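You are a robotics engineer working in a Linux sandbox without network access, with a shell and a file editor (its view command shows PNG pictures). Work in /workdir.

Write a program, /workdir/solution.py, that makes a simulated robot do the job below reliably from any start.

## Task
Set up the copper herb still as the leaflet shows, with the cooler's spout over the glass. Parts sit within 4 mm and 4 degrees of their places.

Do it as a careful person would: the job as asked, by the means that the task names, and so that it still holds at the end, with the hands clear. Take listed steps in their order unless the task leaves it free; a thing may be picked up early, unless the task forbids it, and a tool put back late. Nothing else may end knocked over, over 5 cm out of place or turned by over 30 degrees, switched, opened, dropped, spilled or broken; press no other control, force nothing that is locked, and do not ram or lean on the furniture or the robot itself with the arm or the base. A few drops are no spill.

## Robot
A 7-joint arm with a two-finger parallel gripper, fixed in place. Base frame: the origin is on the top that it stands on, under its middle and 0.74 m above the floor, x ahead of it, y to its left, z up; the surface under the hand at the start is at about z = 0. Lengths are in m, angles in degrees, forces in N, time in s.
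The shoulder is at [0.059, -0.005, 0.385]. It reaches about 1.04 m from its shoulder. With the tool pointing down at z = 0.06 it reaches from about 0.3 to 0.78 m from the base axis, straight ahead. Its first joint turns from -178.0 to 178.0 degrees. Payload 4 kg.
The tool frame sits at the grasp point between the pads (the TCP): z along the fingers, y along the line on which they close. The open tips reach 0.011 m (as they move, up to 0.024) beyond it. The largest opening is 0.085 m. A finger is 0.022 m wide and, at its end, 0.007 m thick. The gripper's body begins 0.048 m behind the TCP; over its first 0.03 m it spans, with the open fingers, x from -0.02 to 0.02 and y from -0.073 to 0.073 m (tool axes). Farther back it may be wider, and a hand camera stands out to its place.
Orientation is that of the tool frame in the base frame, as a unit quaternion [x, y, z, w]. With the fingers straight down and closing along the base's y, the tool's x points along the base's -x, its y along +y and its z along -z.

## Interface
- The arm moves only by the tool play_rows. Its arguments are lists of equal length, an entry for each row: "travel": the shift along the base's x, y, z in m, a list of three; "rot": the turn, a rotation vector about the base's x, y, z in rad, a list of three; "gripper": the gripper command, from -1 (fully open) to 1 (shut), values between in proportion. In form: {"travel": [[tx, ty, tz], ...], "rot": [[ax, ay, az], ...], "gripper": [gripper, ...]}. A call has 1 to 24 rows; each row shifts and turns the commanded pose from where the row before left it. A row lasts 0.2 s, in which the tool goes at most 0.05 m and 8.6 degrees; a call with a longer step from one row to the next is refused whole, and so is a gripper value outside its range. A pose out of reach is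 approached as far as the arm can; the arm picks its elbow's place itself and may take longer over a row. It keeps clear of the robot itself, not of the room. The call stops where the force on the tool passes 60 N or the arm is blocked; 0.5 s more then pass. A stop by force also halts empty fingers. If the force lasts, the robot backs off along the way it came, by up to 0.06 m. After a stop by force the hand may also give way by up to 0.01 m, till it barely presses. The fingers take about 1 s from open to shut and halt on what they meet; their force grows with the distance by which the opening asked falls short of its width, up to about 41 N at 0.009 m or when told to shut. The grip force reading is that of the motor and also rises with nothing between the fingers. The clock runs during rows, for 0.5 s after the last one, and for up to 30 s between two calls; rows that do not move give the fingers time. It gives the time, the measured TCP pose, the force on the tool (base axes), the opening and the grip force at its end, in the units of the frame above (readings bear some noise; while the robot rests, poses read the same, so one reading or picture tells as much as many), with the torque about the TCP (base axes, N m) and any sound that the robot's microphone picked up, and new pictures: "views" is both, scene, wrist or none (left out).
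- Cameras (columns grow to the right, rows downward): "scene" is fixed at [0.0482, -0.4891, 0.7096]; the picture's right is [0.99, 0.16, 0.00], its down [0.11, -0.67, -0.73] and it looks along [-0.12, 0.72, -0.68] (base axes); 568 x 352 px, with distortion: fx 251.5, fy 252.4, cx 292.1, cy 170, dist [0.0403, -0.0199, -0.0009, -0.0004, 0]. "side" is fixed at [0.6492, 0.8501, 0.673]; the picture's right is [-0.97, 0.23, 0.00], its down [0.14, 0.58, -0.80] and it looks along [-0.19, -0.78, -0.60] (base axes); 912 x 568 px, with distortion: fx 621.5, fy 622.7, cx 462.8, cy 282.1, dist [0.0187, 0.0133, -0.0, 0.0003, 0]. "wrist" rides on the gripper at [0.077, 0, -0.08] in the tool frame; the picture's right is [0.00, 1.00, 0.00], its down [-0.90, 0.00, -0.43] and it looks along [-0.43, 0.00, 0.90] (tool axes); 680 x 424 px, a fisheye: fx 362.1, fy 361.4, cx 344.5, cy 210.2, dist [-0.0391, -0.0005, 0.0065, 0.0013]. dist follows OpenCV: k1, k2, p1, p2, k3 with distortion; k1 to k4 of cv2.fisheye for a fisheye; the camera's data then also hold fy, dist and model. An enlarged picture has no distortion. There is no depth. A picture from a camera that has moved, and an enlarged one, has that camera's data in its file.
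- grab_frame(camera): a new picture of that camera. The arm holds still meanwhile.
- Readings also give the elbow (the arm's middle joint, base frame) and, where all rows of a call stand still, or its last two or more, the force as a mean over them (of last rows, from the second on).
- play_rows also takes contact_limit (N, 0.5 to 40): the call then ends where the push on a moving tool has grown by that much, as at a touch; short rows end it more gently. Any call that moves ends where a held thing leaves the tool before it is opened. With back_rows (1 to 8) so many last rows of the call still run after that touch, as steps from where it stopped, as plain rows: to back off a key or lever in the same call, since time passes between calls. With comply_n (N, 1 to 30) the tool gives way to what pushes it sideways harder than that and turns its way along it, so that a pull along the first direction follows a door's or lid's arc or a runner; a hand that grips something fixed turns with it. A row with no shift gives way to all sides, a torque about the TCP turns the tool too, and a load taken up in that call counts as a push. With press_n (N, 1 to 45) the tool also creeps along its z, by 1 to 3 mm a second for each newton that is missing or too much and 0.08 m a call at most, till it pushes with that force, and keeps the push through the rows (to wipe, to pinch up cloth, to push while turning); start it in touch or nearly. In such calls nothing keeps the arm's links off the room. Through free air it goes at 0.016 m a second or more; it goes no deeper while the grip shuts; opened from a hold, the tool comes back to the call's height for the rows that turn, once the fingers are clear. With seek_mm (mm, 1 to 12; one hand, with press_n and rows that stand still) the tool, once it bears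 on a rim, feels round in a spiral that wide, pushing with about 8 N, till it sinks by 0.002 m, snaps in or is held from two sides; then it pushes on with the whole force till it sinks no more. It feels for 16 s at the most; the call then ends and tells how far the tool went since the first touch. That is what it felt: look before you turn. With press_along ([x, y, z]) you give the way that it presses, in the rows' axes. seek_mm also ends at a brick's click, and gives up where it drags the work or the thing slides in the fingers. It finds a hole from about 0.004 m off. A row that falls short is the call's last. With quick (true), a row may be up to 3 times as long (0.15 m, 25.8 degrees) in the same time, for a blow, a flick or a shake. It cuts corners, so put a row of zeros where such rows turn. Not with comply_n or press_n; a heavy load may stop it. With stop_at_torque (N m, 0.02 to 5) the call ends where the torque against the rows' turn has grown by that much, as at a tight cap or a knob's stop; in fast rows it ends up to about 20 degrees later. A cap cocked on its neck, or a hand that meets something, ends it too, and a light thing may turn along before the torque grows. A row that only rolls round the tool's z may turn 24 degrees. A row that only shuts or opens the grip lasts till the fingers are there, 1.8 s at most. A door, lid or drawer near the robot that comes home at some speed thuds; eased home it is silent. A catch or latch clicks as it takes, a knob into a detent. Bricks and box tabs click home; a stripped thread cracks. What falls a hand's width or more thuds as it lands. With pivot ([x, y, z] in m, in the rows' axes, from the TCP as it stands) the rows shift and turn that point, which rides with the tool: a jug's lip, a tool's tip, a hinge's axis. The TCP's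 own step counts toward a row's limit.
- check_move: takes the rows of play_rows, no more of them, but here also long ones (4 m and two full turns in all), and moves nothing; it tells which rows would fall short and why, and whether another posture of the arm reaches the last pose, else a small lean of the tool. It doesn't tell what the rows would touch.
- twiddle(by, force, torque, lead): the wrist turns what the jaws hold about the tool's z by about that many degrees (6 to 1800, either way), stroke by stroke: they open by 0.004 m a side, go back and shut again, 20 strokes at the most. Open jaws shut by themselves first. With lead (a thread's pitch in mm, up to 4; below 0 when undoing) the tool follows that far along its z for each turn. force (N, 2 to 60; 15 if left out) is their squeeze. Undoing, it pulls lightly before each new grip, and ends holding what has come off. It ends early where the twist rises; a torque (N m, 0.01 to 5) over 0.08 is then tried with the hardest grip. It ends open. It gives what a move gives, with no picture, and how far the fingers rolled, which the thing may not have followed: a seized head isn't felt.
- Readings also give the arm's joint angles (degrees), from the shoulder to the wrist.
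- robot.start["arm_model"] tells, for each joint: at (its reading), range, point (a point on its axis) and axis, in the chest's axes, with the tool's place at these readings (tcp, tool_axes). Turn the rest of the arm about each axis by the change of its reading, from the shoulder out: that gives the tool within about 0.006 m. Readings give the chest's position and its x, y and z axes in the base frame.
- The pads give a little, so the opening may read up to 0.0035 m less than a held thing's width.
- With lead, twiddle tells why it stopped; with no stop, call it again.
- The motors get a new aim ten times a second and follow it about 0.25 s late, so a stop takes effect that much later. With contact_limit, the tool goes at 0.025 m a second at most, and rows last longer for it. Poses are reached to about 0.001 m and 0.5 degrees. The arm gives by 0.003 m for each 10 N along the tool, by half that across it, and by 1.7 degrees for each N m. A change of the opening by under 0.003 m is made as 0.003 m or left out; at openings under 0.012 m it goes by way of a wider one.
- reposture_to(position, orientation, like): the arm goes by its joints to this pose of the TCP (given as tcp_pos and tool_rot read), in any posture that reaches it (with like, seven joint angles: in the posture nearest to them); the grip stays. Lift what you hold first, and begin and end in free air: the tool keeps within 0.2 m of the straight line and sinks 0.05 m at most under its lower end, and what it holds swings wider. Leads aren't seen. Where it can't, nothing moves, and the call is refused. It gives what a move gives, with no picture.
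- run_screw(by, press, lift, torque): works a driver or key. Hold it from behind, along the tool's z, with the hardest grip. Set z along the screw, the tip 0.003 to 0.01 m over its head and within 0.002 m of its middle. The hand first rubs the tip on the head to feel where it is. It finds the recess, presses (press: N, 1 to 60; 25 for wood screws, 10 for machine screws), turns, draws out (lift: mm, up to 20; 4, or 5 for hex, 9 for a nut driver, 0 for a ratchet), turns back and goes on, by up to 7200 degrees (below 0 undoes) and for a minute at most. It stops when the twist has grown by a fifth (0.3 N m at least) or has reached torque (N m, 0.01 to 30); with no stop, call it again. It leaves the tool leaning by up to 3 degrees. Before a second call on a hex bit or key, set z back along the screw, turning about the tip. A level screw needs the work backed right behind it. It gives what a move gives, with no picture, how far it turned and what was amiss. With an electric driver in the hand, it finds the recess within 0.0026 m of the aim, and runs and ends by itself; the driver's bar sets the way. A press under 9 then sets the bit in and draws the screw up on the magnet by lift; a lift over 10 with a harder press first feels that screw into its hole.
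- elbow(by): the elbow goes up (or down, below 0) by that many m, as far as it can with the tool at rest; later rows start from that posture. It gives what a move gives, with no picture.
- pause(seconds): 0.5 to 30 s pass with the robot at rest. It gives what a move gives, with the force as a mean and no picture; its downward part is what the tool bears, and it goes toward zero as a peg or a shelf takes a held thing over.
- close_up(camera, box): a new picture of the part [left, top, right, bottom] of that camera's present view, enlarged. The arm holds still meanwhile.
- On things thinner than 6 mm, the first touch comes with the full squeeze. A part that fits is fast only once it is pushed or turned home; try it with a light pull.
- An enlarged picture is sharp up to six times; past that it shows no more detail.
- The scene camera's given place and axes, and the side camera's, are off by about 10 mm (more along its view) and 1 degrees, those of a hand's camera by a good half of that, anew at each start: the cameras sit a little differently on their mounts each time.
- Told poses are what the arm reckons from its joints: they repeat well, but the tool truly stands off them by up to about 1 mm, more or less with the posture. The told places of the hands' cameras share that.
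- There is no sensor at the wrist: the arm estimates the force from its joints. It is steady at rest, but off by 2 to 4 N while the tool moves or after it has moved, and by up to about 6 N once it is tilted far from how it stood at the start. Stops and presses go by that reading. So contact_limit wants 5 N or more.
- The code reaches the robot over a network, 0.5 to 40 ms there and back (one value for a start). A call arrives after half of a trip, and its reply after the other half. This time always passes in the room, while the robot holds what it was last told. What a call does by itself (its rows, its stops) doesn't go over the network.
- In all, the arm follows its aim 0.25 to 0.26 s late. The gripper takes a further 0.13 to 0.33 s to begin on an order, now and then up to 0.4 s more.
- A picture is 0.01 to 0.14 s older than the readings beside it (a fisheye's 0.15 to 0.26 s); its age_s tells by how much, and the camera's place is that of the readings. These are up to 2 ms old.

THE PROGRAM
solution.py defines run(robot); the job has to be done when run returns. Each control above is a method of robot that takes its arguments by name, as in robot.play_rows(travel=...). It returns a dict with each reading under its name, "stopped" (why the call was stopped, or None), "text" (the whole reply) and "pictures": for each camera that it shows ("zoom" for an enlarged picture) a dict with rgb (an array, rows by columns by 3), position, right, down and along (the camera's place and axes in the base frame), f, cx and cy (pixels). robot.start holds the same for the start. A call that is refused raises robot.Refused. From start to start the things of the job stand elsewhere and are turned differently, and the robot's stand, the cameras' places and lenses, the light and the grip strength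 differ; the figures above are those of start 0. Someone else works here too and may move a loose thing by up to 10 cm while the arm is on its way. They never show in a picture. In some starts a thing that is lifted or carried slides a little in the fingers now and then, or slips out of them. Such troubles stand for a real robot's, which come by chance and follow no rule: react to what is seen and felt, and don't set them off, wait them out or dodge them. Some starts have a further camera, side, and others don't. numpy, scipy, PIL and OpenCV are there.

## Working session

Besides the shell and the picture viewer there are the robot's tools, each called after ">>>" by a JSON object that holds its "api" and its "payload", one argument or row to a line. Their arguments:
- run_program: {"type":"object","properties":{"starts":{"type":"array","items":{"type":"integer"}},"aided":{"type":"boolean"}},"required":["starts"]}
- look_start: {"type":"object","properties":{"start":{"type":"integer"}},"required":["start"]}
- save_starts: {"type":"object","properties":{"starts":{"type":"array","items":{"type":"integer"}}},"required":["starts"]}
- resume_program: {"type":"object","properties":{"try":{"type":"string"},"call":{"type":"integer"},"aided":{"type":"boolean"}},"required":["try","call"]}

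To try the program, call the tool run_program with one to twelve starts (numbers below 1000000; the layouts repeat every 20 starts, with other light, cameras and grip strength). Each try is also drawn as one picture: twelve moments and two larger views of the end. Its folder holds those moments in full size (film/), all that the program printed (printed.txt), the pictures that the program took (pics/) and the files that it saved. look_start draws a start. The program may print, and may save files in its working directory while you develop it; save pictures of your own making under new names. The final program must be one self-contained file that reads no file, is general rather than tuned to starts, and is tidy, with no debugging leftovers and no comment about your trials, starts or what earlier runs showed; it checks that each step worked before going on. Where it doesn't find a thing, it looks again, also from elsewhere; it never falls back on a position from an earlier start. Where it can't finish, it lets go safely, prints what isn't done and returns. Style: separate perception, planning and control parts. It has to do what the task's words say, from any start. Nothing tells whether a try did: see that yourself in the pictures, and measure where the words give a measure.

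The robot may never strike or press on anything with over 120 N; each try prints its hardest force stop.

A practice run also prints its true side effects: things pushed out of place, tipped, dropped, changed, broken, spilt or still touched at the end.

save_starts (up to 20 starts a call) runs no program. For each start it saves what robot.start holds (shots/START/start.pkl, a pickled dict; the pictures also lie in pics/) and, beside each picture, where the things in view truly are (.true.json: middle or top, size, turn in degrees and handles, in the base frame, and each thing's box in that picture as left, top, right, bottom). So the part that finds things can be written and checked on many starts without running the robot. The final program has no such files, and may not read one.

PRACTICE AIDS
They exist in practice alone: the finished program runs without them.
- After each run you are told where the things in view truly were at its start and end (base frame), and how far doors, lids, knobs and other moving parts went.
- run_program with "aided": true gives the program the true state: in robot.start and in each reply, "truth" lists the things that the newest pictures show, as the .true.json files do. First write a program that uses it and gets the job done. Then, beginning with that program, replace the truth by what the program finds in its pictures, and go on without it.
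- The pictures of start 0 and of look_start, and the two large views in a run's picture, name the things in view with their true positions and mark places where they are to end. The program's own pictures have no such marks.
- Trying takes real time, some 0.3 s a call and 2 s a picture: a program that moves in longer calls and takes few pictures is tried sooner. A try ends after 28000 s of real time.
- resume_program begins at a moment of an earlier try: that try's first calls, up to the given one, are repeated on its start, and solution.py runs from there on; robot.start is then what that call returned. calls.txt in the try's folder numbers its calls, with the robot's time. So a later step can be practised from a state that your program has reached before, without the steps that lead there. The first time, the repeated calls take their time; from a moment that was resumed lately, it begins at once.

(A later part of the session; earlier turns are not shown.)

>>> {"api": "run_program", "payload": {
  "starts": [45,46,48,49,50,51,54,55,56,57,58,59],
  "aided": true
}}

```text
start 45: the program ran to its end; ended at 1007 s after 452 calls; force stops 0; side effects: none; picture: runs/021_start45/film.png
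truly, at the start (base frame, m): still base middle [0.547, 0.222, 0.058], turned 1.0 degrees; spirit burner middle [0.264, 0.337, 0.02], turned -33.0 degrees; iron pot stand middle [0.288, 0.155, 0.029], turned 157.0 degrees; copper still pot middle [0.384, 0.391, 0.047], turned 4.0 degrees; herb basket middle [0.1, 0.29, 0.022], turned 83.0 degrees; copper onion dome middle [0.885, 0.353, 0.044], turned 51.0 degrees; liqueur glass middle [0.73, 0.108, 0.034], turned 58.0 degrees; copper cooler middle [0.75, 0.336, 0.053], turned 99.0 degrees; swan neck pipe middle [0.602, 0.34, 0.074], turned -4.0 degrees; pipe rest middle [0.602, 0.34, 0.04], turned -4.0 degrees
truly, at the end (base frame, m): still base middle [0.547, 0.222, 0.058], turned 1.0 degrees; spirit burner middle [0.457, 0.22, 0.035], turned -62.0 degrees; iron pot stand middle [0.457, 0.221, 0.044], turned 142.0 degrees; copper still pot middle [0.457, 0.22, 0.113], turned -15.0 degrees; herb basket middle [0.457, 0.22, 0.154], turned 102.0 degrees; copper onion dome middle [0.456, 0.22, 0.21], turned 111.0 degrees; liqueur glass middle [0.659, 0.224, 0.049], turned 74.0 degrees; copper cooler middle [0.612, 0.222, 0.153], turned 0.0 degrees; swan neck pipe middle [0.576, 0.315, 0.016], turned 21.0 degrees; pipe rest middle [0.602, 0.351, 0.04], turned -10.0 degrees; leaflet middle [0.56, 0.631, 0.133], turned -6.0 degrees
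#148 Setback: the herb basket is not where it should be.
#178 Setback: the herb basket slipped out of the fingers.
#289 Setback: the pipe slipped out of the fingers.
#339 Setback: the arm finds no way to move the pipe.
#351 Setback: the arm finds no way to move the pipe.
#363 Setback: the arm finds no way to move the pipe.
#372 Setback: the arm finds no way to move the pipe.
#385 Setback: the arm finds no way to move the pipe.
#397 Setback: the arm finds no way to move the pipe.
#411 Setback: the arm finds no way to move the pipe.
#425 Setback: the arm finds no way to move the pipe.
#437 Setback: the arm finds no way to move the pipe.
#451 Setback: the arm finds no way to move the pipe.
#451 Not in place: pipe

start 46: the program ran to its end; ended at 450 s after 231 calls; force stops 0; side effects: none; picture: runs/021_start46/film.png
truly, at the start (base frame, m): still base middle [0.165, 0.322, 0.058], turned 124.0 degrees; spirit burner middle [0.352, 0.652, 0.02], turned -157.0 degrees; iron pot stand middle [0.126, 0.562, 0.029], turned 179.0 degrees; copper still pot middle [0.41, 0.53, 0.047], turned -170.0 degrees; herb basket middle [0.269, 0.592, 0.022], turned -89.0 degrees; copper onion dome middle [0.216, -0.074, 0.044], turned 28.0 degrees; liqueur glass middle [0.429, 0.33, 0.034], turned -70.0 degrees; copper cooler middle [0.356, 0.1, 0.053], turned -25.0 degrees; swan neck pipe middle [0.35, 0.301, 0.074], turned -90.0 degrees; lid middle [0.65, 0.02, 0.167], turned -90.0 degrees; leaflet middle [0.619, 0.353, 0.133], turned -86.0 degrees; pipe rest middle [0.35, 0.301, 0.04], turned -90.0 degrees; glass storage jar middle [0.65, 0.02, 0.082], turned -90.0 degrees; funnel middle [0.51, -0.07, 0.063], turned -70.0 degrees; lid middle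 [0.67, -0.13, 0.246], turned -80.0 degrees; liqueur bottle middle [0.67, -0.13, 0.127], turned -80.0 degrees
truly, at the end (base frame, m): still base middle [0.165, 0.322, 0.058], turned 124.0 degrees; spirit burner middle [0.214, 0.247, 0.035], turned 71.0 degrees; iron pot stand middle [0.215, 0.247, 0.044], turned 153.0 degrees; copper still pot middle [0.215, 0.247, 0.113], turned 144.0 degrees; herb basket middle [0.215, 0.246, 0.154], turned -133.0 degrees; copper onion dome middle [0.215, 0.247, 0.21], turned 72.0 degrees; liqueur glass middle [0.103, 0.416, 0.049], turned -112.0 degrees; copper cooler middle [0.129, 0.378, 0.153], turned 124.0 degrees; swan neck pipe middle [0.178, 0.304, 0.249], turned 124.0 degrees

start 48: the program ran to its end; ended at 444 s after 238 calls; force stops 0; side effects: none; picture: runs/021_start48/film.png
truly, at the start (base frame, m): still base middle [0.435, -0.116, 0.058], turned 129.0 degrees; spirit burner middle [0.336, 0.072, 0.02], turned -51.0 degrees; iron pot stand middle [0.272, 0.143, 0.029], turned 56.0 degrees; copper still pot middle [0.463, 0.143, 0.047], turned 33.0 degrees; herb basket middle [0.347, 0.22, 0.022], turned -35.0 degrees; copper onion dome middle [0.591, -0.273, 0.044], turned 38.0 degrees; liqueur glass middle [0.655, -0.353, 0.034], turned 65.0 degrees; copper cooler middle [0.717, -0.095, 0.053], turned -157.0 degrees; swan neck pipe middle [0.55, -0.036, 0.074], turned -55.0 degrees; pipe rest middle [0.55, -0.036, 0.04], turned -55.0 degrees
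truly, at the end (base frame, m): still base middle [0.435, -0.116, 0.058], turned 129.0 degrees; spirit burner middle [0.491, -0.185, 0.035], turned -103.0 degrees; iron pot stand middle [0.49, -0.185, 0.044], turned 5.0 degrees; copper still pot middle [0.491, -0.185, 0.113], turned -12.0 degrees; herb basket middle [0.492, -0.185, 0.154], turned -52.0 degrees; copper onion dome middle [0.492, -0.185, 0.21], turned 37.0 degrees; liqueur glass middle [0.365, -0.028, 0.049], turned 134.0 degrees; copper cooler middle [0.395, -0.064, 0.153], turned 128.0 degrees; swan neck pipe middle [0.449, -0.132, 0.249], turned 129.0 degrees; pipe rest middle [0.55, -0.036, 0.04], turned -55.0 degrees

start 49: the program ran to its end; ended at 607 s after 292 calls; force stops 0; side effects: none; picture: runs/021_start49/film.png
truly, at the start (base frame, m): still base middle [0.339, 0.139, 0.058], turned 150.0 degrees; spirit burner middle [0.423, 0.269, 0.02], turned 4.0 degrees; iron pot stand middle [0.742, 0.22, 0.029], turned -133.0 degrees; copper still pot middle [0.614, 0.136, 0.047], turned -158.0 degrees; herb basket middle [0.645, 0.346, 0.022], turned -139.0 degrees; copper onion dome middle [0.199, -0.04, 0.044], turned 126.0 degrees; liqueur glass middle [0.285, -0.261, 0.034], turned 61.0 degrees; copper cooler middle [0.342, -0.136, 0.053], turned 133.0 degrees; swan neck pipe middle [0.5, -0.028, 0.074], turned -123.0 degrees; lid middle [0.474, -0.446, 0.167], turned -135.0 degrees; leaflet middle [0.642, -0.146, 0.133], turned -136.0 degrees; glass storage jar middle [0.474, -0.446, 0.082], turned -135.0 degrees; funnel middle [0.311, -0.41, 0.063], turned -115.0 degrees; pipe rest middle [0.5, -0.028, 0.04], turned -123.0 degrees; lid middle [0.382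, -0.566, 0.246], turned -125.0 degrees; liqueur bottle middle [0.382, -0.566, 0.127], turned -125.0 degrees
truly, at the end (base frame, m): still base middle [0.339, 0.139, 0.058], turned 150.0 degrees; spirit burner middle [0.417, 0.093, 0.035], turned 158.0 degrees; iron pot stand middle [0.418, 0.092, 0.044], turned -58.0 degrees; copper still pot middle [0.418, 0.093, 0.113], turned -158.0 degrees; herb basket middle [0.418, 0.093, 0.154], turned -49.0 degrees; copper onion dome middle [0.417, 0.094, 0.21], turned 96.0 degrees; liqueur glass middle [0.243, 0.194, 0.049], turned 75.0 degrees; copper cooler middle [0.283, 0.171, 0.153], turned 151.0 degrees; swan neck pipe middle [0.359, 0.128, 0.249], turned 150.0 degrees; pipe rest middle [0.5, -0.028, 0.04], turned -123.0 degrees
#221 Setback: the arm has come to the pipe in a bad posture.
#245 Setback: the arm has come to the pipe in a bad posture.

start 50: the program ran to its end; ended at 533 s after 268 calls; force stops 0; side effects: none; picture: runs/021_start50/film.png
truly, at the start (base frame, m): still base middle [0.535, 0.169, 0.058], turned 14.0 degrees; spirit burner middle [0.098, 0.407, 0.02], turned 97.0 degrees; iron pot stand middle [0.239, 0.312, 0.029], turned 1.0 degrees; copper still pot middle [0.369, 0.396, 0.047], turned 82.0 degrees; herb basket middle [0.297, 0.174, 0.022], turned -109.0 degrees; copper onion dome middle [0.895, 0.214, 0.044], turned 109.0 degrees; liqueur glass middle [0.752, 0.15, 0.034], turned -109.0 degrees; copper cooler middle [0.785, 0.42, 0.053], turned -113.0 degrees; swan neck pipe middle [0.566, 0.421, 0.074], turned -17.0 degrees; pipe rest middle [0.566, 0.421, 0.04], turned -17.0 degrees; leaflet middle [0.551, 0.616, 0.133], turned 0.0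 degrees
truly, at the end (base frame, m): still base middle [0.535, 0.169, 0.058], turned 14.0 degrees; spirit burner middle [0.449, 0.147, 0.035], turned -114.0 degrees; iron pot stand middle [0.448, 0.147, 0.044], turned -45.0 degrees; copper still pot middle [0.448, 0.146, 0.113], turned 37.0 degrees; herb basket middle [0.448, 0.147, 0.154], turned -154.0 degrees; copper onion dome middle [0.448, 0.147, 0.21], turned -162.0 degrees; liqueur glass middle [0.643, 0.197, 0.049], turned 149.0 degrees; copper cooler middle [0.599, 0.184, 0.153], turned 12.0 degrees; swan neck pipe middle [0.513, 0.163, 0.249], turned 14.0 degrees
#131 Setback: the pot is not where it should be.

start 51: the program ran to its end; ended at 483 s after 269 calls; force stops 0; side effects: none; picture: runs/021_start51/film.png
truly, at the start (base frame, m): still base middle [0.399, 0.156, 0.058], turned 142.0 degrees; spirit burner middle [0.487, 0.246, 0.02], turned -145.0 degrees; iron pot stand middle [0.631, 0.366, 0.029], turned 137.0 degrees; copper still pot middle [0.669, 0.095, 0.047], turned -137.0 degrees; herb basket middle [0.762, 0.214, 0.022], turned 179.0 degrees; copper onion dome middle [0.399, -0.186, 0.044], turned -38.0 degrees; liqueur glass middle [0.362, -0.092, 0.034], turned -122.0 degrees; copper cooler middle [0.229, -0.172, 0.053], turned -23.0 degrees; swan neck pipe middle [0.553, -0.05, 0.074], turned -105.0 degrees; pipe rest middle [0.553, -0.05, 0.04], turned -105.0 degrees
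truly, at the end (base frame, m): still base middle [0.399, 0.156, 0.058], turned 142.0 degrees; spirit burner middle [0.471, 0.101, 0.035], turned -168.0 degrees; iron pot stand middle [0.47, 0.101, 0.044], turned 130.0 degrees; copper still pot middle [0.471, 0.101, 0.113], turned -137.0 degrees; herb basket middle [0.471, 0.102, 0.154], turned 102.0 degrees; copper onion dome middle [0.471, 0.102, 0.21], turned -4.0 degrees; liqueur glass middle [0.311, 0.226, 0.049], turned 35.0 degrees; copper cooler middle [0.348, 0.197, 0.153], turned 141.0 degrees; swan neck pipe middle [0.417, 0.144, 0.249], turned 142.0 degrees; pipe rest middle [0.553, -0.05, 0.04], turned -105.0 degrees

start 54: the program ran to its end; ended at 459 s after 238 calls; force stops 0; side effects: none; picture: runs/021_start54/film.png
truly, at the start (base frame, m): still base middle [0.462, -0.269, 0.058], turned 12.0 degrees; spirit burner middle [0.404, 0.001, 0.02], turned 63.0 degrees; iron pot stand middle [0.308, -0.101, 0.029], turned 167.0 degrees; copper still pot middle [0.521, 0.074, 0.047], turned -101.0 degrees; herb basket middle [0.266, 0.14, 0.022], turned -12.0 degrees; copper onion dome middle [0.845, -0.39, 0.044], turned 57.0 degrees; liqueur glass middle [0.705, -0.332, 0.034], turned 113.0 degrees; copper cooler middle [0.793, -0.22, 0.053], turned 23.0 degrees; swan neck pipe middle [0.667, -0.062, 0.074], turned -27.0 degrees; pipe rest middle [0.667, -0.062, 0.04], turned -27.0 degrees; leaflet middle [0.82, 0.076, 0.133], turned -44.0 degrees
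truly, at the end (base frame, m): still base middle [0.462, -0.269, 0.058], turned 12.0 degrees; spirit burner middle [0.374, -0.288, 0.035], turned 30.0 degrees; iron pot stand middle [0.373, -0.289, 0.044], turned -165.0 degrees; copper still pot middle [0.373, -0.289, 0.113], turned 20.0 degrees; herb basket middle [0.372, -0.289, 0.154], turned 19.0 degrees; copper onion dome middle [0.373, -0.29, 0.21], turned -65.0 degrees; liqueur glass middle [0.572, -0.245, 0.049], turned 29.0 degrees; copper cooler middle [0.526, -0.256, 0.153], turned 12.0 degrees; swan neck pipe middle [0.439, -0.275, 0.249], turned 13.0 degrees

start 55: the program ran to its end; ended at 563 s after 285 calls; force stops 0; side effects: none; picture: runs/021_start55/film.png
truly, at the start (base frame, m): still base middle [0.338, -0.135, 0.058], turned -96.0 degrees; spirit burner middle [0.26, 0.082, 0.02], turned -97.0 degrees; iron pot stand middle [0.208, 0.188, 0.029], turned -70.0 degrees; copper still pot middle [0.428, 0.178, 0.047], turned -55.0 degrees; herb basket middle [0.296, 0.273, 0.022], turned -172.0 degrees; copper onion dome middle [0.756, -0.256, 0.044], turned 164.0 degrees; liqueur glass middle [0.582, 0.075, 0.034], turned -8.0 degrees; copper cooler middle [0.634, -0.174, 0.053], turned 93.0 degrees; swan neck pipe middle [0.539, -0.024, 0.074], turned -33.0 degrees
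truly, at the end (base frame, m): still base middle [0.338, -0.135, 0.058], turned -96.0 degrees; spirit burner middle [0.347, -0.047, 0.035], turned 3.0 degrees; iron pot stand middle [0.347, -0.046, 0.044], turned -136.0 degrees; copper still pot middle [0.347, -0.046, 0.113], turned -70.0 degrees; herb basket middle [0.347, -0.046, 0.154], turned -39.0 degrees; copper onion dome middle [0.348, -0.046, 0.21], turned -91.0 degrees; liqueur glass middle [0.327, -0.247, 0.049], turned 8.0 degrees; copper cooler middle [0.332, -0.201, 0.153], turned -96.0 degrees; swan neck pipe middle [0.34, -0.113, 0.249], turned -96.0 degrees; pipe rest middle [0.539, -0.024, 0.04], turned -33.0 degrees
#157 Setback: the herb basket slipped out of the fingers.

start 56: the program ran to its end; ended at 604 s after 298 calls; force stops 0; side effects: none; picture: runs/021_start56/film.png
truly, at the start (base frame, m): still base middle [0.567, 0.154, 0.058], turned 97.0 degrees; spirit burner middle [0.368, 0.163, 0.02], turned 161.0 degrees; iron pot stand middle [0.182, 0.274, 0.029], turned -93.0 degrees; copper still pot middle [0.323, 0.387, 0.047], turned -175.0 degrees; herb basket middle [0.191, 0.406, 0.022], turned -21.0 degrees; copper onion dome middle [0.858, 0.218, 0.044], turned -21.0 degrees; liqueur glass middle [0.741, 0.254, 0.034], turned 13.0 degrees; copper cooler middle [0.691, 0.445, 0.053], turned 95.0 degrees; swan neck pipe middle [0.533, 0.4, 0.074], turned 13.0 degrees; wicker basket middle [0.09, 0.61, 0.065], turned 2.0 degrees; ball of twine middle [0.01, 0.38, 0.035], turned 0.0 degrees; leaflet middle [0.54, 0.649, 0.133], turned 4.0 degrees
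truly, at the end (base frame, m): still base middle [0.567, 0.154, 0.058], turned 97.0 degrees; spirit burner middle [0.578, 0.065, 0.035], turned 124.0 degrees; iron pot stand middle [0.579, 0.064, 0.044], turned -131.0 degrees; copper still pot middle [0.58, 0.064, 0.113], turned 139.0 degrees; herb basket middle [0.58, 0.065, 0.154], turned -79.0 degrees; copper onion dome middle [0.58, 0.064, 0.21], turned -37.0 degrees; liqueur glass middle [0.554, 0.266, 0.049], turned -54.0 degrees; copper cooler middle [0.56, 0.218, 0.153], turned 97.0 degrees; swan neck pipe middle [0.57, 0.131, 0.249], turned 98.0 degrees; pipe rest middle [0.533, 0.4, 0.04], turned 13.0 degrees
#69 Setback: the hand didn't get through (stopped in row 20: the force on the tool changed by as much as was asked; the commanded pose now lies on the row's line, as far along as the tool got).
#196 Setback: the dome slipped out of the fingers.

start 57: the program ran to its end; ended at 4216 s after 2145 calls; force stops 0; side effects: none; picture: runs/021_start57/film.png
truly, at the start (base frame, m): still base middle [0.496, 0.152, 0.058], turned 74.0 degrees; spirit burner middle [0.328, 0.298, 0.02], turned 75.0 degrees; iron pot stand middle [0.18, 0.23, 0.029], turned -108.0 degrees; copper still pot middle [0.269, 0.412, 0.047], turned 6.0 degrees; herb basket middle [0.101, 0.338, 0.022], turned 177.0 degrees; copper onion dome middle [0.734, 0.315, 0.044], turned -112.0 degrees; liqueur glass middle [0.72, 0.167, 0.034], turned -172.0 degrees; copper cooler middle [0.615, 0.449, 0.053], turned 175.0 degrees; swan neck pipe middle [0.455, 0.429, 0.074], turned -5.0 degrees
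truly, at the end (base frame, m): still base middle [0.496, 0.152, 0.058], turned 74.0 degrees; spirit burner middle [0.471, 0.065, 0.035], turned 29.0 degrees; iron pot stand middle [0.471, 0.064, 0.044], turned -168.0 degrees; copper still pot middle [0.471, 0.064, 0.113], turned -68.0 degrees; herb basket middle [0.471, 0.065, 0.154], turned 117.0 degrees; copper onion dome middle [0.47, 0.065, 0.21], turned -173.0 degrees; liqueur glass middle [0.527, 0.26, 0.049], turned 153.0 degrees; copper cooler middle [0.514, 0.214, 0.153], turned 73.0 degrees; swan neck pipe middle [0.17, 0.395, 0.008], turned -60.0 degrees; pipe rest middle [0.455, 0.429, 0.04], turned -5.0 degrees; wicker basket middle [-0.019, 0.612, 0.065], turned 1.0 degrees; leaflet middle [0.437, 0.598, 0.133], turned 1.0 degrees; ball of twine middle [-0.09, 0.38, 0.035], turned 0.0 degrees
#121 Setback: the pot is not where it should be.
#339 Setback: the pipe doesn't go down into its place.
#1757 Setback: the pipe slipped out of the fingers.
#2007 Setback: the pipe slipped out of the fingers.
#2141 Not in place: pipe

start 58: the program ran to its end; ended at 475 s after 251 calls; force stops 0; side effects: none; picture: runs/021_start58/film.png
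truly, at the start (base frame, m): still base middle [0.447, -0.142, 0.058], turned -20.0 degrees; spirit burner middle [0.191, -0.067, 0.02], turned -113.0 degrees; iron pot stand middle [0.331, 0.063, 0.029], turned 41.0 degrees; copper still pot middle [0.461, 0.142, 0.047], turned -44.0 degrees; herb basket middle [0.27, 0.318, 0.022], turned 33.0 degrees; copper onion dome middle [0.757, -0.315, 0.044], turned -61.0 degrees; liqueur glass middle [0.589, -0.311, 0.034], turned 99.0 degrees; copper cooler middle [0.708, -0.106, 0.053], turned 142.0 degrees; swan neck pipe middle [0.573, 0.021, 0.074], turned -37.0 degrees; pipe rest middle [0.573, 0.021, 0.04], turned -37.0 degrees; leaflet middle [0.744, 0.153, 0.133], turned -50.0 degrees
truly, at the end (base frame, m): still base middle [0.447, -0.142, 0.058], turned -20.0 degrees; spirit burner middle [0.363, -0.11, 0.035], turned 152.0 degrees; iron pot stand middle [0.362, -0.11, 0.044], turned 7.0 degrees; copper still pot middle [0.362, -0.111, 0.113], turned -90.0 degrees; herb basket middle [0.362, -0.112, 0.154], turned -178.0 degrees; copper onion dome middle [0.362, -0.111, 0.21], turned 59.0 degrees; liqueur glass middle [0.552, -0.181, 0.049], turned 109.0 degrees; copper cooler middle [0.508, -0.165, 0.153], turned -20.0 degrees; swan neck pipe middle [0.425, -0.135, 0.249], turned -20.0 degrees

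start 59: the program ran to its end; ended at 483 s after 254 calls; force stops 0; side effects: none; picture: runs/021_start59/film.png
truly, at the start (base frame, m): still base middle [0.5, -0.21, 0.058], turned 180.0 degrees; spirit burner middle [0.913, -0.233, 0.02], turned -170.0 degrees; iron pot stand middle [0.743, -0.136, 0.029], turned 175.0 degrees; copper still pot middle [0.665, -0.343, 0.047], turned 0.0 degrees; herb basket middle [0.781, -0.247, 0.022], turned -19.0 degrees; copper onion dome middle [0.165, -0.298, 0.044], turned 28.0 degrees; liqueur glass middle [0.284, -0.261, 0.034], turned -46.0 degrees; copper cooler middle [0.267, -0.072, 0.053], turned 117.0 degrees; swan neck pipe middle [0.458, -0.352, 0.074], turned 170.0 degrees; pipe rest middle [0.458, -0.352, 0.04], turned 170.0 degrees; leaflet middle [0.535, -0.543, 0.133], turned -174.0 degrees
truly, at the end (base frame, m): still base middle [0.5, -0.21, 0.058], turned -180.0 degrees; spirit burner middle [0.589, -0.21, 0.035], turned 111.0 degrees; iron pot stand middle [0.589, -0.211, 0.044], turned 161.0 degrees; copper still pot middle [0.59, -0.211, 0.113], turned 15.0 degrees; herb basket middle [0.59, -0.212, 0.154], turned -3.0 degrees; copper onion dome middle [0.59, -0.212, 0.21], turned 103.0 degrees; liqueur glass middle [0.387, -0.211, 0.049], turned -31.0 degrees; copper cooler middle [0.435, -0.211, 0.153], turned -179.0 degrees; swan neck pipe middle [0.523, -0.212, 0.249], turned 179.0 degrees; pipe rest middle [0.458, -0.352, 0.04], turned 170.0 degrees; leaflet middle [0.535, -0.543, 0.133], turned -174.0 degrees
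#59 Setback: the spirit burner slipped out of the fingers.
```

```bash
cd /workdir; python dev/summ.py 021 | grep -v "REFUSED" | awk '/021_start57/{c=1} /021_start58/{c=0} {if(c){n++; if(n<46) print} else print}' | cut -c1-150
```

```text
021_start45
   #108 t217 above pot stand e0.53 c0.97 n577 lean 4.2 err [-0.   0.7  4.8] yaw 0.0 tilt 4 change [-0.2 -0.1  0.9] [-1.3  3.8  1.6]
   #131 t254 above pot e0.56 c0.91 n288 lean 0.5 err [-0.   0.7  1. ] yaw 0.0 tilt 1 change [ 0.1 -0.1 -2.3] [-0.1  0.3  0. ]
   #144 t278 open herb basket e0.03 c0.17 n327 lean 0.0 err [-29.  -44.   -0.1] yaw 0.0 tilt 0
   #148 t289 PRINT Setback: the herb basket is not where it should be.
   #178 t357 PRINT Setback: the herb basket slipped out of the fingers.
   #263 t527 above cooler e0.54 c0.89 n325 lean 0.6 err [-0.   0.8  0.4] yaw 1.1 tilt 0 change [-0.1 -0.9 -6.6] [-0.6  0.3 -2.7]
   #289 t575 PRINT Setback: the pipe slipped out of the fingers.
   #318 t671 found pipe e0.51 c0.66 n866 lean 90.0 err [ -0.    0.5 -44.1] yaw 0.2 tilt 89
   #328 t687 tight pipe None
   #339 t715 PRINT Setback: the arm finds no way to move the pipe.
   #339 t715 tight pipe None
   #351 t745 PRINT Setback: the arm finds no way to move the pipe.
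   #351 t745 tight pipe None
   #363 t774 PRINT Setback: the arm finds no way to move the pipe.
   #363 t774 tight pipe None
   #372 t795 PRINT Setback: the arm finds no way to move the pipe.
   #372 t795 tight pipe None
   #385 t830 PRINT Setback: the arm finds no way to move the pipe.
   #385 t830 tight pipe None
   #397 t862 PRINT Setback: the arm finds no way to move the pipe.
   #397 t862 tight pipe None
   #411 t901 PRINT Setback: the arm finds no way to move the pipe.
   #411 t901 tight pipe None
   #425 t938 PRINT Setback: the arm finds no way to move the pipe.
   #425 t938 tight pipe None
   #437 t969 PRINT Setback: the arm finds no way to move the pipe.
   #437 t969 tight pipe None
   #451 t1007 PRINT Setback: the arm finds no way to move the pipe.
   #451 t1007 PRINT Not in place: pipe
021_start46
   #231 t450 review pot stand e0.28 c0.97 n576 lean 1.9 err [-0.8  1.9  2.6] yaw 0.0 tilt 0 change [-1.2 -0.8  2.3] [-1.7 -0.9  0. ]
021_start48
021_start49
   #73 t155 plan glass cost 13.0 depth 6 lean 0>0 tool 12>12
   #199 t384 above cooler e0.43 c0.96 n312 lean 0.3 err [-0.1  0.1  1.1] yaw -1.2 tilt 0 change [ 0.1  0.5 -0.1] [ 0.8 -0.2  2.4]
   #201 t388 touch cooler [ 0.   0.3 12.5] [ 0.2 -1.  -2.7] True
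   #221 t428 PRINT Setback: the arm has come to the pipe in a bad posture.
   #245 t496 PRINT Setback: the arm has come to the pipe in a bad posture.
021_start50
   #43 t82 tight spirit burner 21.2
   #127 t258 open pot e0.02 c0.14 n368 lean 0.0 err [96.1  4.3 -0.1] yaw 0.0 tilt 0
   #131 t269 PRINT Setback: the pot is not where it should be.
   #210 t428 plan cooler cost 14.8 depth 16 lean 0>0 tool 34>34
   #226 t456 above cooler e0.44 c0.79 n219 lean 0.5 err [-1.   0.4  1.5] yaw 2.7 tilt 1 change [-0.   0.1 -0.4] [0.  0.1 0. ]
021_start51
   #156 t292 above herb basket e0.48 c0.73 n288 lean 0.8 err [-0.7  0.   0.9] yaw 0.0 tilt 1 change [ 1.1 -0.  -6.9] [-0.1 -0.8 -0.1]
   #161 t298 touch herb basket [-0.3 -0.  26.8] [-0.2  2.6 -1.6] True
   #214 t389 touch cooler [ 0.1 -0.2 12.3] [-2.2  0.3 -1.1] True
   #247 t452 touch pipe [-0.2 -0.1  4. ] [-0.9  1.2  0.6] True
021_start54
   #42 t77 cand cooler e0.19 c0.90 n1164 lean 0.0 err [3.4 0.8 0. ] yaw 2.7 tilt 0
   #50 t109 cand pot stand e0.21 c0.85 n1647 lean 0.0 err [0.5 0.4 0. ] yaw 0.0 tilt 0
021_start55
   #87 t177 above glass e0.30 c0.15 n256 lean 0.4 err [ 0.6 -0.3  1.1] yaw 0.0 tilt 0 change [0.3 0.1 3.8] [0.  0.4 0.3]
   #90 t182 above glass e0.30 c0.13 n256 lean 0.1 err [ 0.5 -0.5  1. ] yaw 0.0 tilt 0 change [-0.  0.  0.] [0.  0.1 0. ]
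   #111 t219 above pot stand e0.40 c0.99 n572 lean 0.3 err [1.4 0.2 0.8] yaw 0.0 tilt 0 change [-0.  -0.2 -4.5] [-0.1 -0.4 -0.4]
   #157 t300 PRINT Setback: the herb basket slipped out of the fingers.
   #245 t490 above cooler e0.49 c0.89 n309 lean 0.5 err [0.6 0.3 1.1] yaw 0.3 tilt 0 change [ 0.5 -0.7 -2.2] [-0.1  0.5 -2.2]
021_start56
   #39 t73 found cooler e0.33 c0.91 n887 lean 0.0 err [0.6 1.2 0. ] yaw 2.3 tilt 0
   #69 t146 PRINT Setback: the hand didn't get through (stopped in row 20: the force on the tool changed by as much as was asked; the commanded pose n
   #88 t195 hover glass e0.45 c0.10 n258 lean 0.0 err [ 0.1  0.2 -0.7] yaw 0.0 tilt 0
   #99 t213 above glass e0.29 c0.66 n299 lean 0.2 err [ 0.7 -0.2  1. ] yaw 0.0 tilt 0 change [ 0.3 -0.2 -7. ] [-0.4 -0.4  0.1]
   #169 t347 above herb basket e0.51 c0.59 n282 lean 0.1 err [ 0.1 -0.9  0.4] yaw 0.0 tilt 0 change [-0.1 -0.1 -5.3] [-0.2  0.2  0.1]
   #196 t397 PRINT Setback: the dome slipped out of the fingers.
   #282 t574 above pipe e0.40 c1.00 n138 lean 1.8 err [ 2.4  1.  -0.4] yaw -0.5 tilt 2 change [ 3.4 -0.   1.9] [-1.5 -0.6  0.7]
021_start57
   #100 t195 above pot stand e0.48 c0.98 n546 lean 10.2 err [ 0.6 -0.3  9.7] yaw 0.0 tilt 10 change [-0.3  0.9  7.1] [ 2.9 -9.6 -3. ]
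   #117 t228 open pot e0.06 c0.87 n397 lean 0.0 err [48.5 16.6  0.2] yaw 0.0 tilt 0
   #121 t239 PRINT Setback: the pot is not where it should be.
   #238 t464 above pipe e0.51 c0.92 n136 lean 0.5 err [ 1.7 -0.4 10. ] yaw -0.8 tilt 4 change [ 0.5 -0.1 -0.1] [-0.1 -0.5  0. ]
   #240 t468 touch pipe [-0.3  0.6  7.2] [-0.1  0.3  1.6] True
   #242 t469 touch pipe e0.55 c0.95 n135 lean 0.2 err [1.  0.4 7.3] yaw -1.0 tilt 3 change [ 0.1 -0.   0.1] [-0.1 -0.1 -0.2]
   #246 t472 above pipe e0.54 c0.96 n136 lean 0.2 err [1.3 0.5 8.3] yaw -1.1 tilt 3 change [-0.  -0.   0.1] [-0.  -0.  -0.1]
   #248 t477 touch pipe [0.4 0.2 7.2] [0.7 1.1 2.1] True
   #250 t478 touch pipe e0.53 c0.96 n137 lean 0.1 err [1.6 0.2 7.3] yaw -1.7 tilt 3 change [ 0.1 -0.   0.1] [-0.  -0.1  0.1]
   #254 t481 above pipe e0.54 c0.94 n137 lean 0.1 err [1.2 0.3 8. ] yaw -1.7 tilt 3 change [-0.1 -0.   0.1] [-0.   0.1 -0.1]
   #256 t485 touch pipe [-0.4  0.1  7.6] [-0.4  2.3  2. ] True
   #258 t486 touch pipe e0.53 c0.95 n137 lean 0.0 err [1.4 0.1 7.7] yaw -1.7 tilt 3 change [ 0. -0.  0.] [-0.  -0.   0.1]
   #262 t489 above pipe e0.55 c0.96 n138 lean 0.1 err [1.5 0.4 7.7] yaw -1.6 tilt 3 change [-0.1 -0.   0.1] [-0.   0.1  0. ]
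   #264 t494 touch pipe [0.4 0.3 7.5] [0.9 2.1 1.3] True
   #266 t495 touch pipe e0.53 c0.96 n138 lean 0.2 err [1.3 0.4 7.5] yaw -1.7 tilt 3 change [ 0.1 -0.  -0. ] [-0.  -0.1 -0. ]
   #270 t498 above pipe e0.55 c0.96 n139 lean 0.1 err [1.2 0.4 8.3] yaw -1.7 tilt 3 change [-0.1 -0.   0.1] [-0.   0.1 -0. ]
   #272 t502 touch pipe [ 0.5 -0.2  7.6] [2.  0.5 1.9] True
   #274 t503 touch pipe e0.52 c0.95 n138 lean 0.2 err [1.7 0.4 7.6] yaw -1.8 tilt 3 change [ 0. -0. -0.] [-0.  -0.   0.1]
   #278 t506 above pipe e0.54 c0.98 n137 lean 0.2 err [1.3 0.2 7.7] yaw -1.6 tilt 3 change [-0.1 -0.  -0. ] [-0.   0.1  0. ]
   #280 t511 touch pipe [-0.1  0.4  7.6] [-0.2  3.5  2.3] True
   #282 t512 touch pipe e0.52 c0.96 n138 lean 0.1 err [1.2 0.1 7.6] yaw -1.7 tilt 3 change [ 0.1 -0.  -0. ] [-0.  -0.1  0. ]
   #286 t515 above pipe e0.56 c0.95 n135 lean 0.2 err [ 1.4 -0.2  7.9] yaw -1.5 tilt 3 change [-0. -0.  0.] [-0.   0.   0.1]
   #288 t518 touch pipe [ 0.   0.6 18.7] [-0.6  1.7  2.7] True
   #290 t519 touch pipe e0.52 c0.94 n135 lean 0.2 err [1.5 0.3 7.7] yaw -1.0 tilt 3 change [-0. -0. -0.] [-0.  0.  0.]
   #294 t522 above pipe e0.56 c0.95 n136 lean 0.3 err [2.  0.1 7.9] yaw -1.6 tilt 3 change [ 0. -0. -0.] [-0. -0. -0.]
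   #296 t527 touch pipe [1.  1.1 7.4] [1.  2.8 1.4] True
   #298 t528 touch pipe e0.50 c0.94 n138 lean 0.2 err [1.  0.3 7.9] yaw -1.9 tilt 4 change [ 0.1 -0.   0. ] [-0.1 -0.1 -0.2]
   #302 t531 above pipe e0.52 c0.98 n137 lean 0.1 err [1.3 0.6 7.5] yaw -2.0 tilt 4 change [-0.  -0.   0.1] [-0. -0.  0.]
   #304 t535 touch pipe [-0.4 -0.5  7.8] [-0.9  0.1  2. ] True
   #306 t536 touch pipe e0.51 c0.99 n138 lean 0.2 err [1.2 0.7 7.3] yaw -1.6 tilt 4 change [-0.  -0.   0.1] [-0. -0.  0.]
   #310 t540 above pipe e0.54 c0.98 n138 lean 0.3 err [ 1.7 -0.   7.7] yaw -1.5 tilt 4 change [-0.1 -0.   0.1] [-0.   0.1  0. ]
   #312 t542 touch pipe [-0.3 -0.2 19. ] [0.5 2.8 0.9] True
   #314 t544 touch pipe e0.50 c0.95 n138 lean 0.1 err [1.1 0.4 8. ] yaw -2.0 tilt 4 change [ 0.1 -0.  -0. ] [-0.  -0.1  0.1]
   #318 t547 above pipe e0.54 c0.98 n138 lean 0.4 err [1.4 0.8 8.1] yaw -2.5 tilt 4 change [-0.1 -0.   0. ] [-0.   0.1  0. ]
   #320 t551 touch pipe [ 0.5 -0.1  7.8] [0.6 0.9 3.1] True
   #322 t552 touch pipe e0.49 c0.97 n139 lean 0.1 err [0.9 0.6 7.8] yaw -1.7 tilt 4 change [ 0.1 -0.  -0. ] [-0.1 -0.1 -0.1]
   #326 t555 above pipe e0.53 c0.99 n138 lean 0.2 err [1.4 0.7 7.4] yaw -2.5 tilt 4 change [ 0.  -0.   0.1] [-0.  -0.1  0. ]
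   #328 t558 touch pipe [-0.3  0.4 18.9] [0.  1.8 1.6] True
   #330 t559 touch pipe e0.49 c0.98 n138 lean 0.2 err [1.1 0.8 7.9] yaw -2.1 tilt 4 change [ 0. -0. -0.] [-0.1 -0.1 -0.1]
   #335 t568 above pipe e0.52 c0.72 n138 lean 0.2 err [0.5 0.8 7.8] yaw -2.0 tilt 4 change [-0. -0. -0.] [-0.   0.   0.1]
   #337 t571 touch pipe [0.6 0.  6.7] [-1.2  1.1  0.2] True
   #339 t576 PRINT Setback: the pipe doesn't go down into its place.
   #369 t665 found pipe e0.52 c0.93 n992 lean 94.1 err [  0.8   0.  -40.6] yaw 0.3 tilt 94
   #379 t684 tight pipe 76.1
021_start58
   #46 t78 cand cooler e0.20 c0.89 n1344 lean 0.0 err [1.1 1.2 0. ] yaw 1.0 tilt 0
   #142 t257 tight herb basket 42.7
   #250 t475 review glass e0.26 c0.83 n459 lean 2.5 err [ 0.9  2.6 -0.3] yaw 0.0 tilt 0 change [ 0.6  2.  -0.6] [ 2.5  0.1 -0. ]
021_start59
   #59 t127 PRINT Setback: the spirit burner slipped out of the fingers.
```

```bash
cd /workdir && ls && wc -l src/*.py && cat mk.sh
```

```text
dev
fallen.pkl
mk.sh
pics
runs
shots
solution.py
src
src_ctx2
src_ctx3
src_ctx5a
start0
tools_dump.py
v
   241 src/10_geometry.py
   147 src/20_kit.py
   137 src/30_views.py
   196 src/31_fitting.py
   338 src/32_maps.py
   506 src/40_planning.py
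    79 src/50_arm.py
   372 src/60_job.py
  2016 total
#!/bin/bash
# mk.sh dev [extra.py] | final
cd /workdir
if [ "$1" = dev ]; then cat src/[1-6]*.py dev/hooks.py $2 > solution.py; else cat src/[1-6]*.py | grep -v '# DEV' > solution.py; fi
python -c "import ast;ast.parse(open('solution.py').read())" && wc -l solution.py
```

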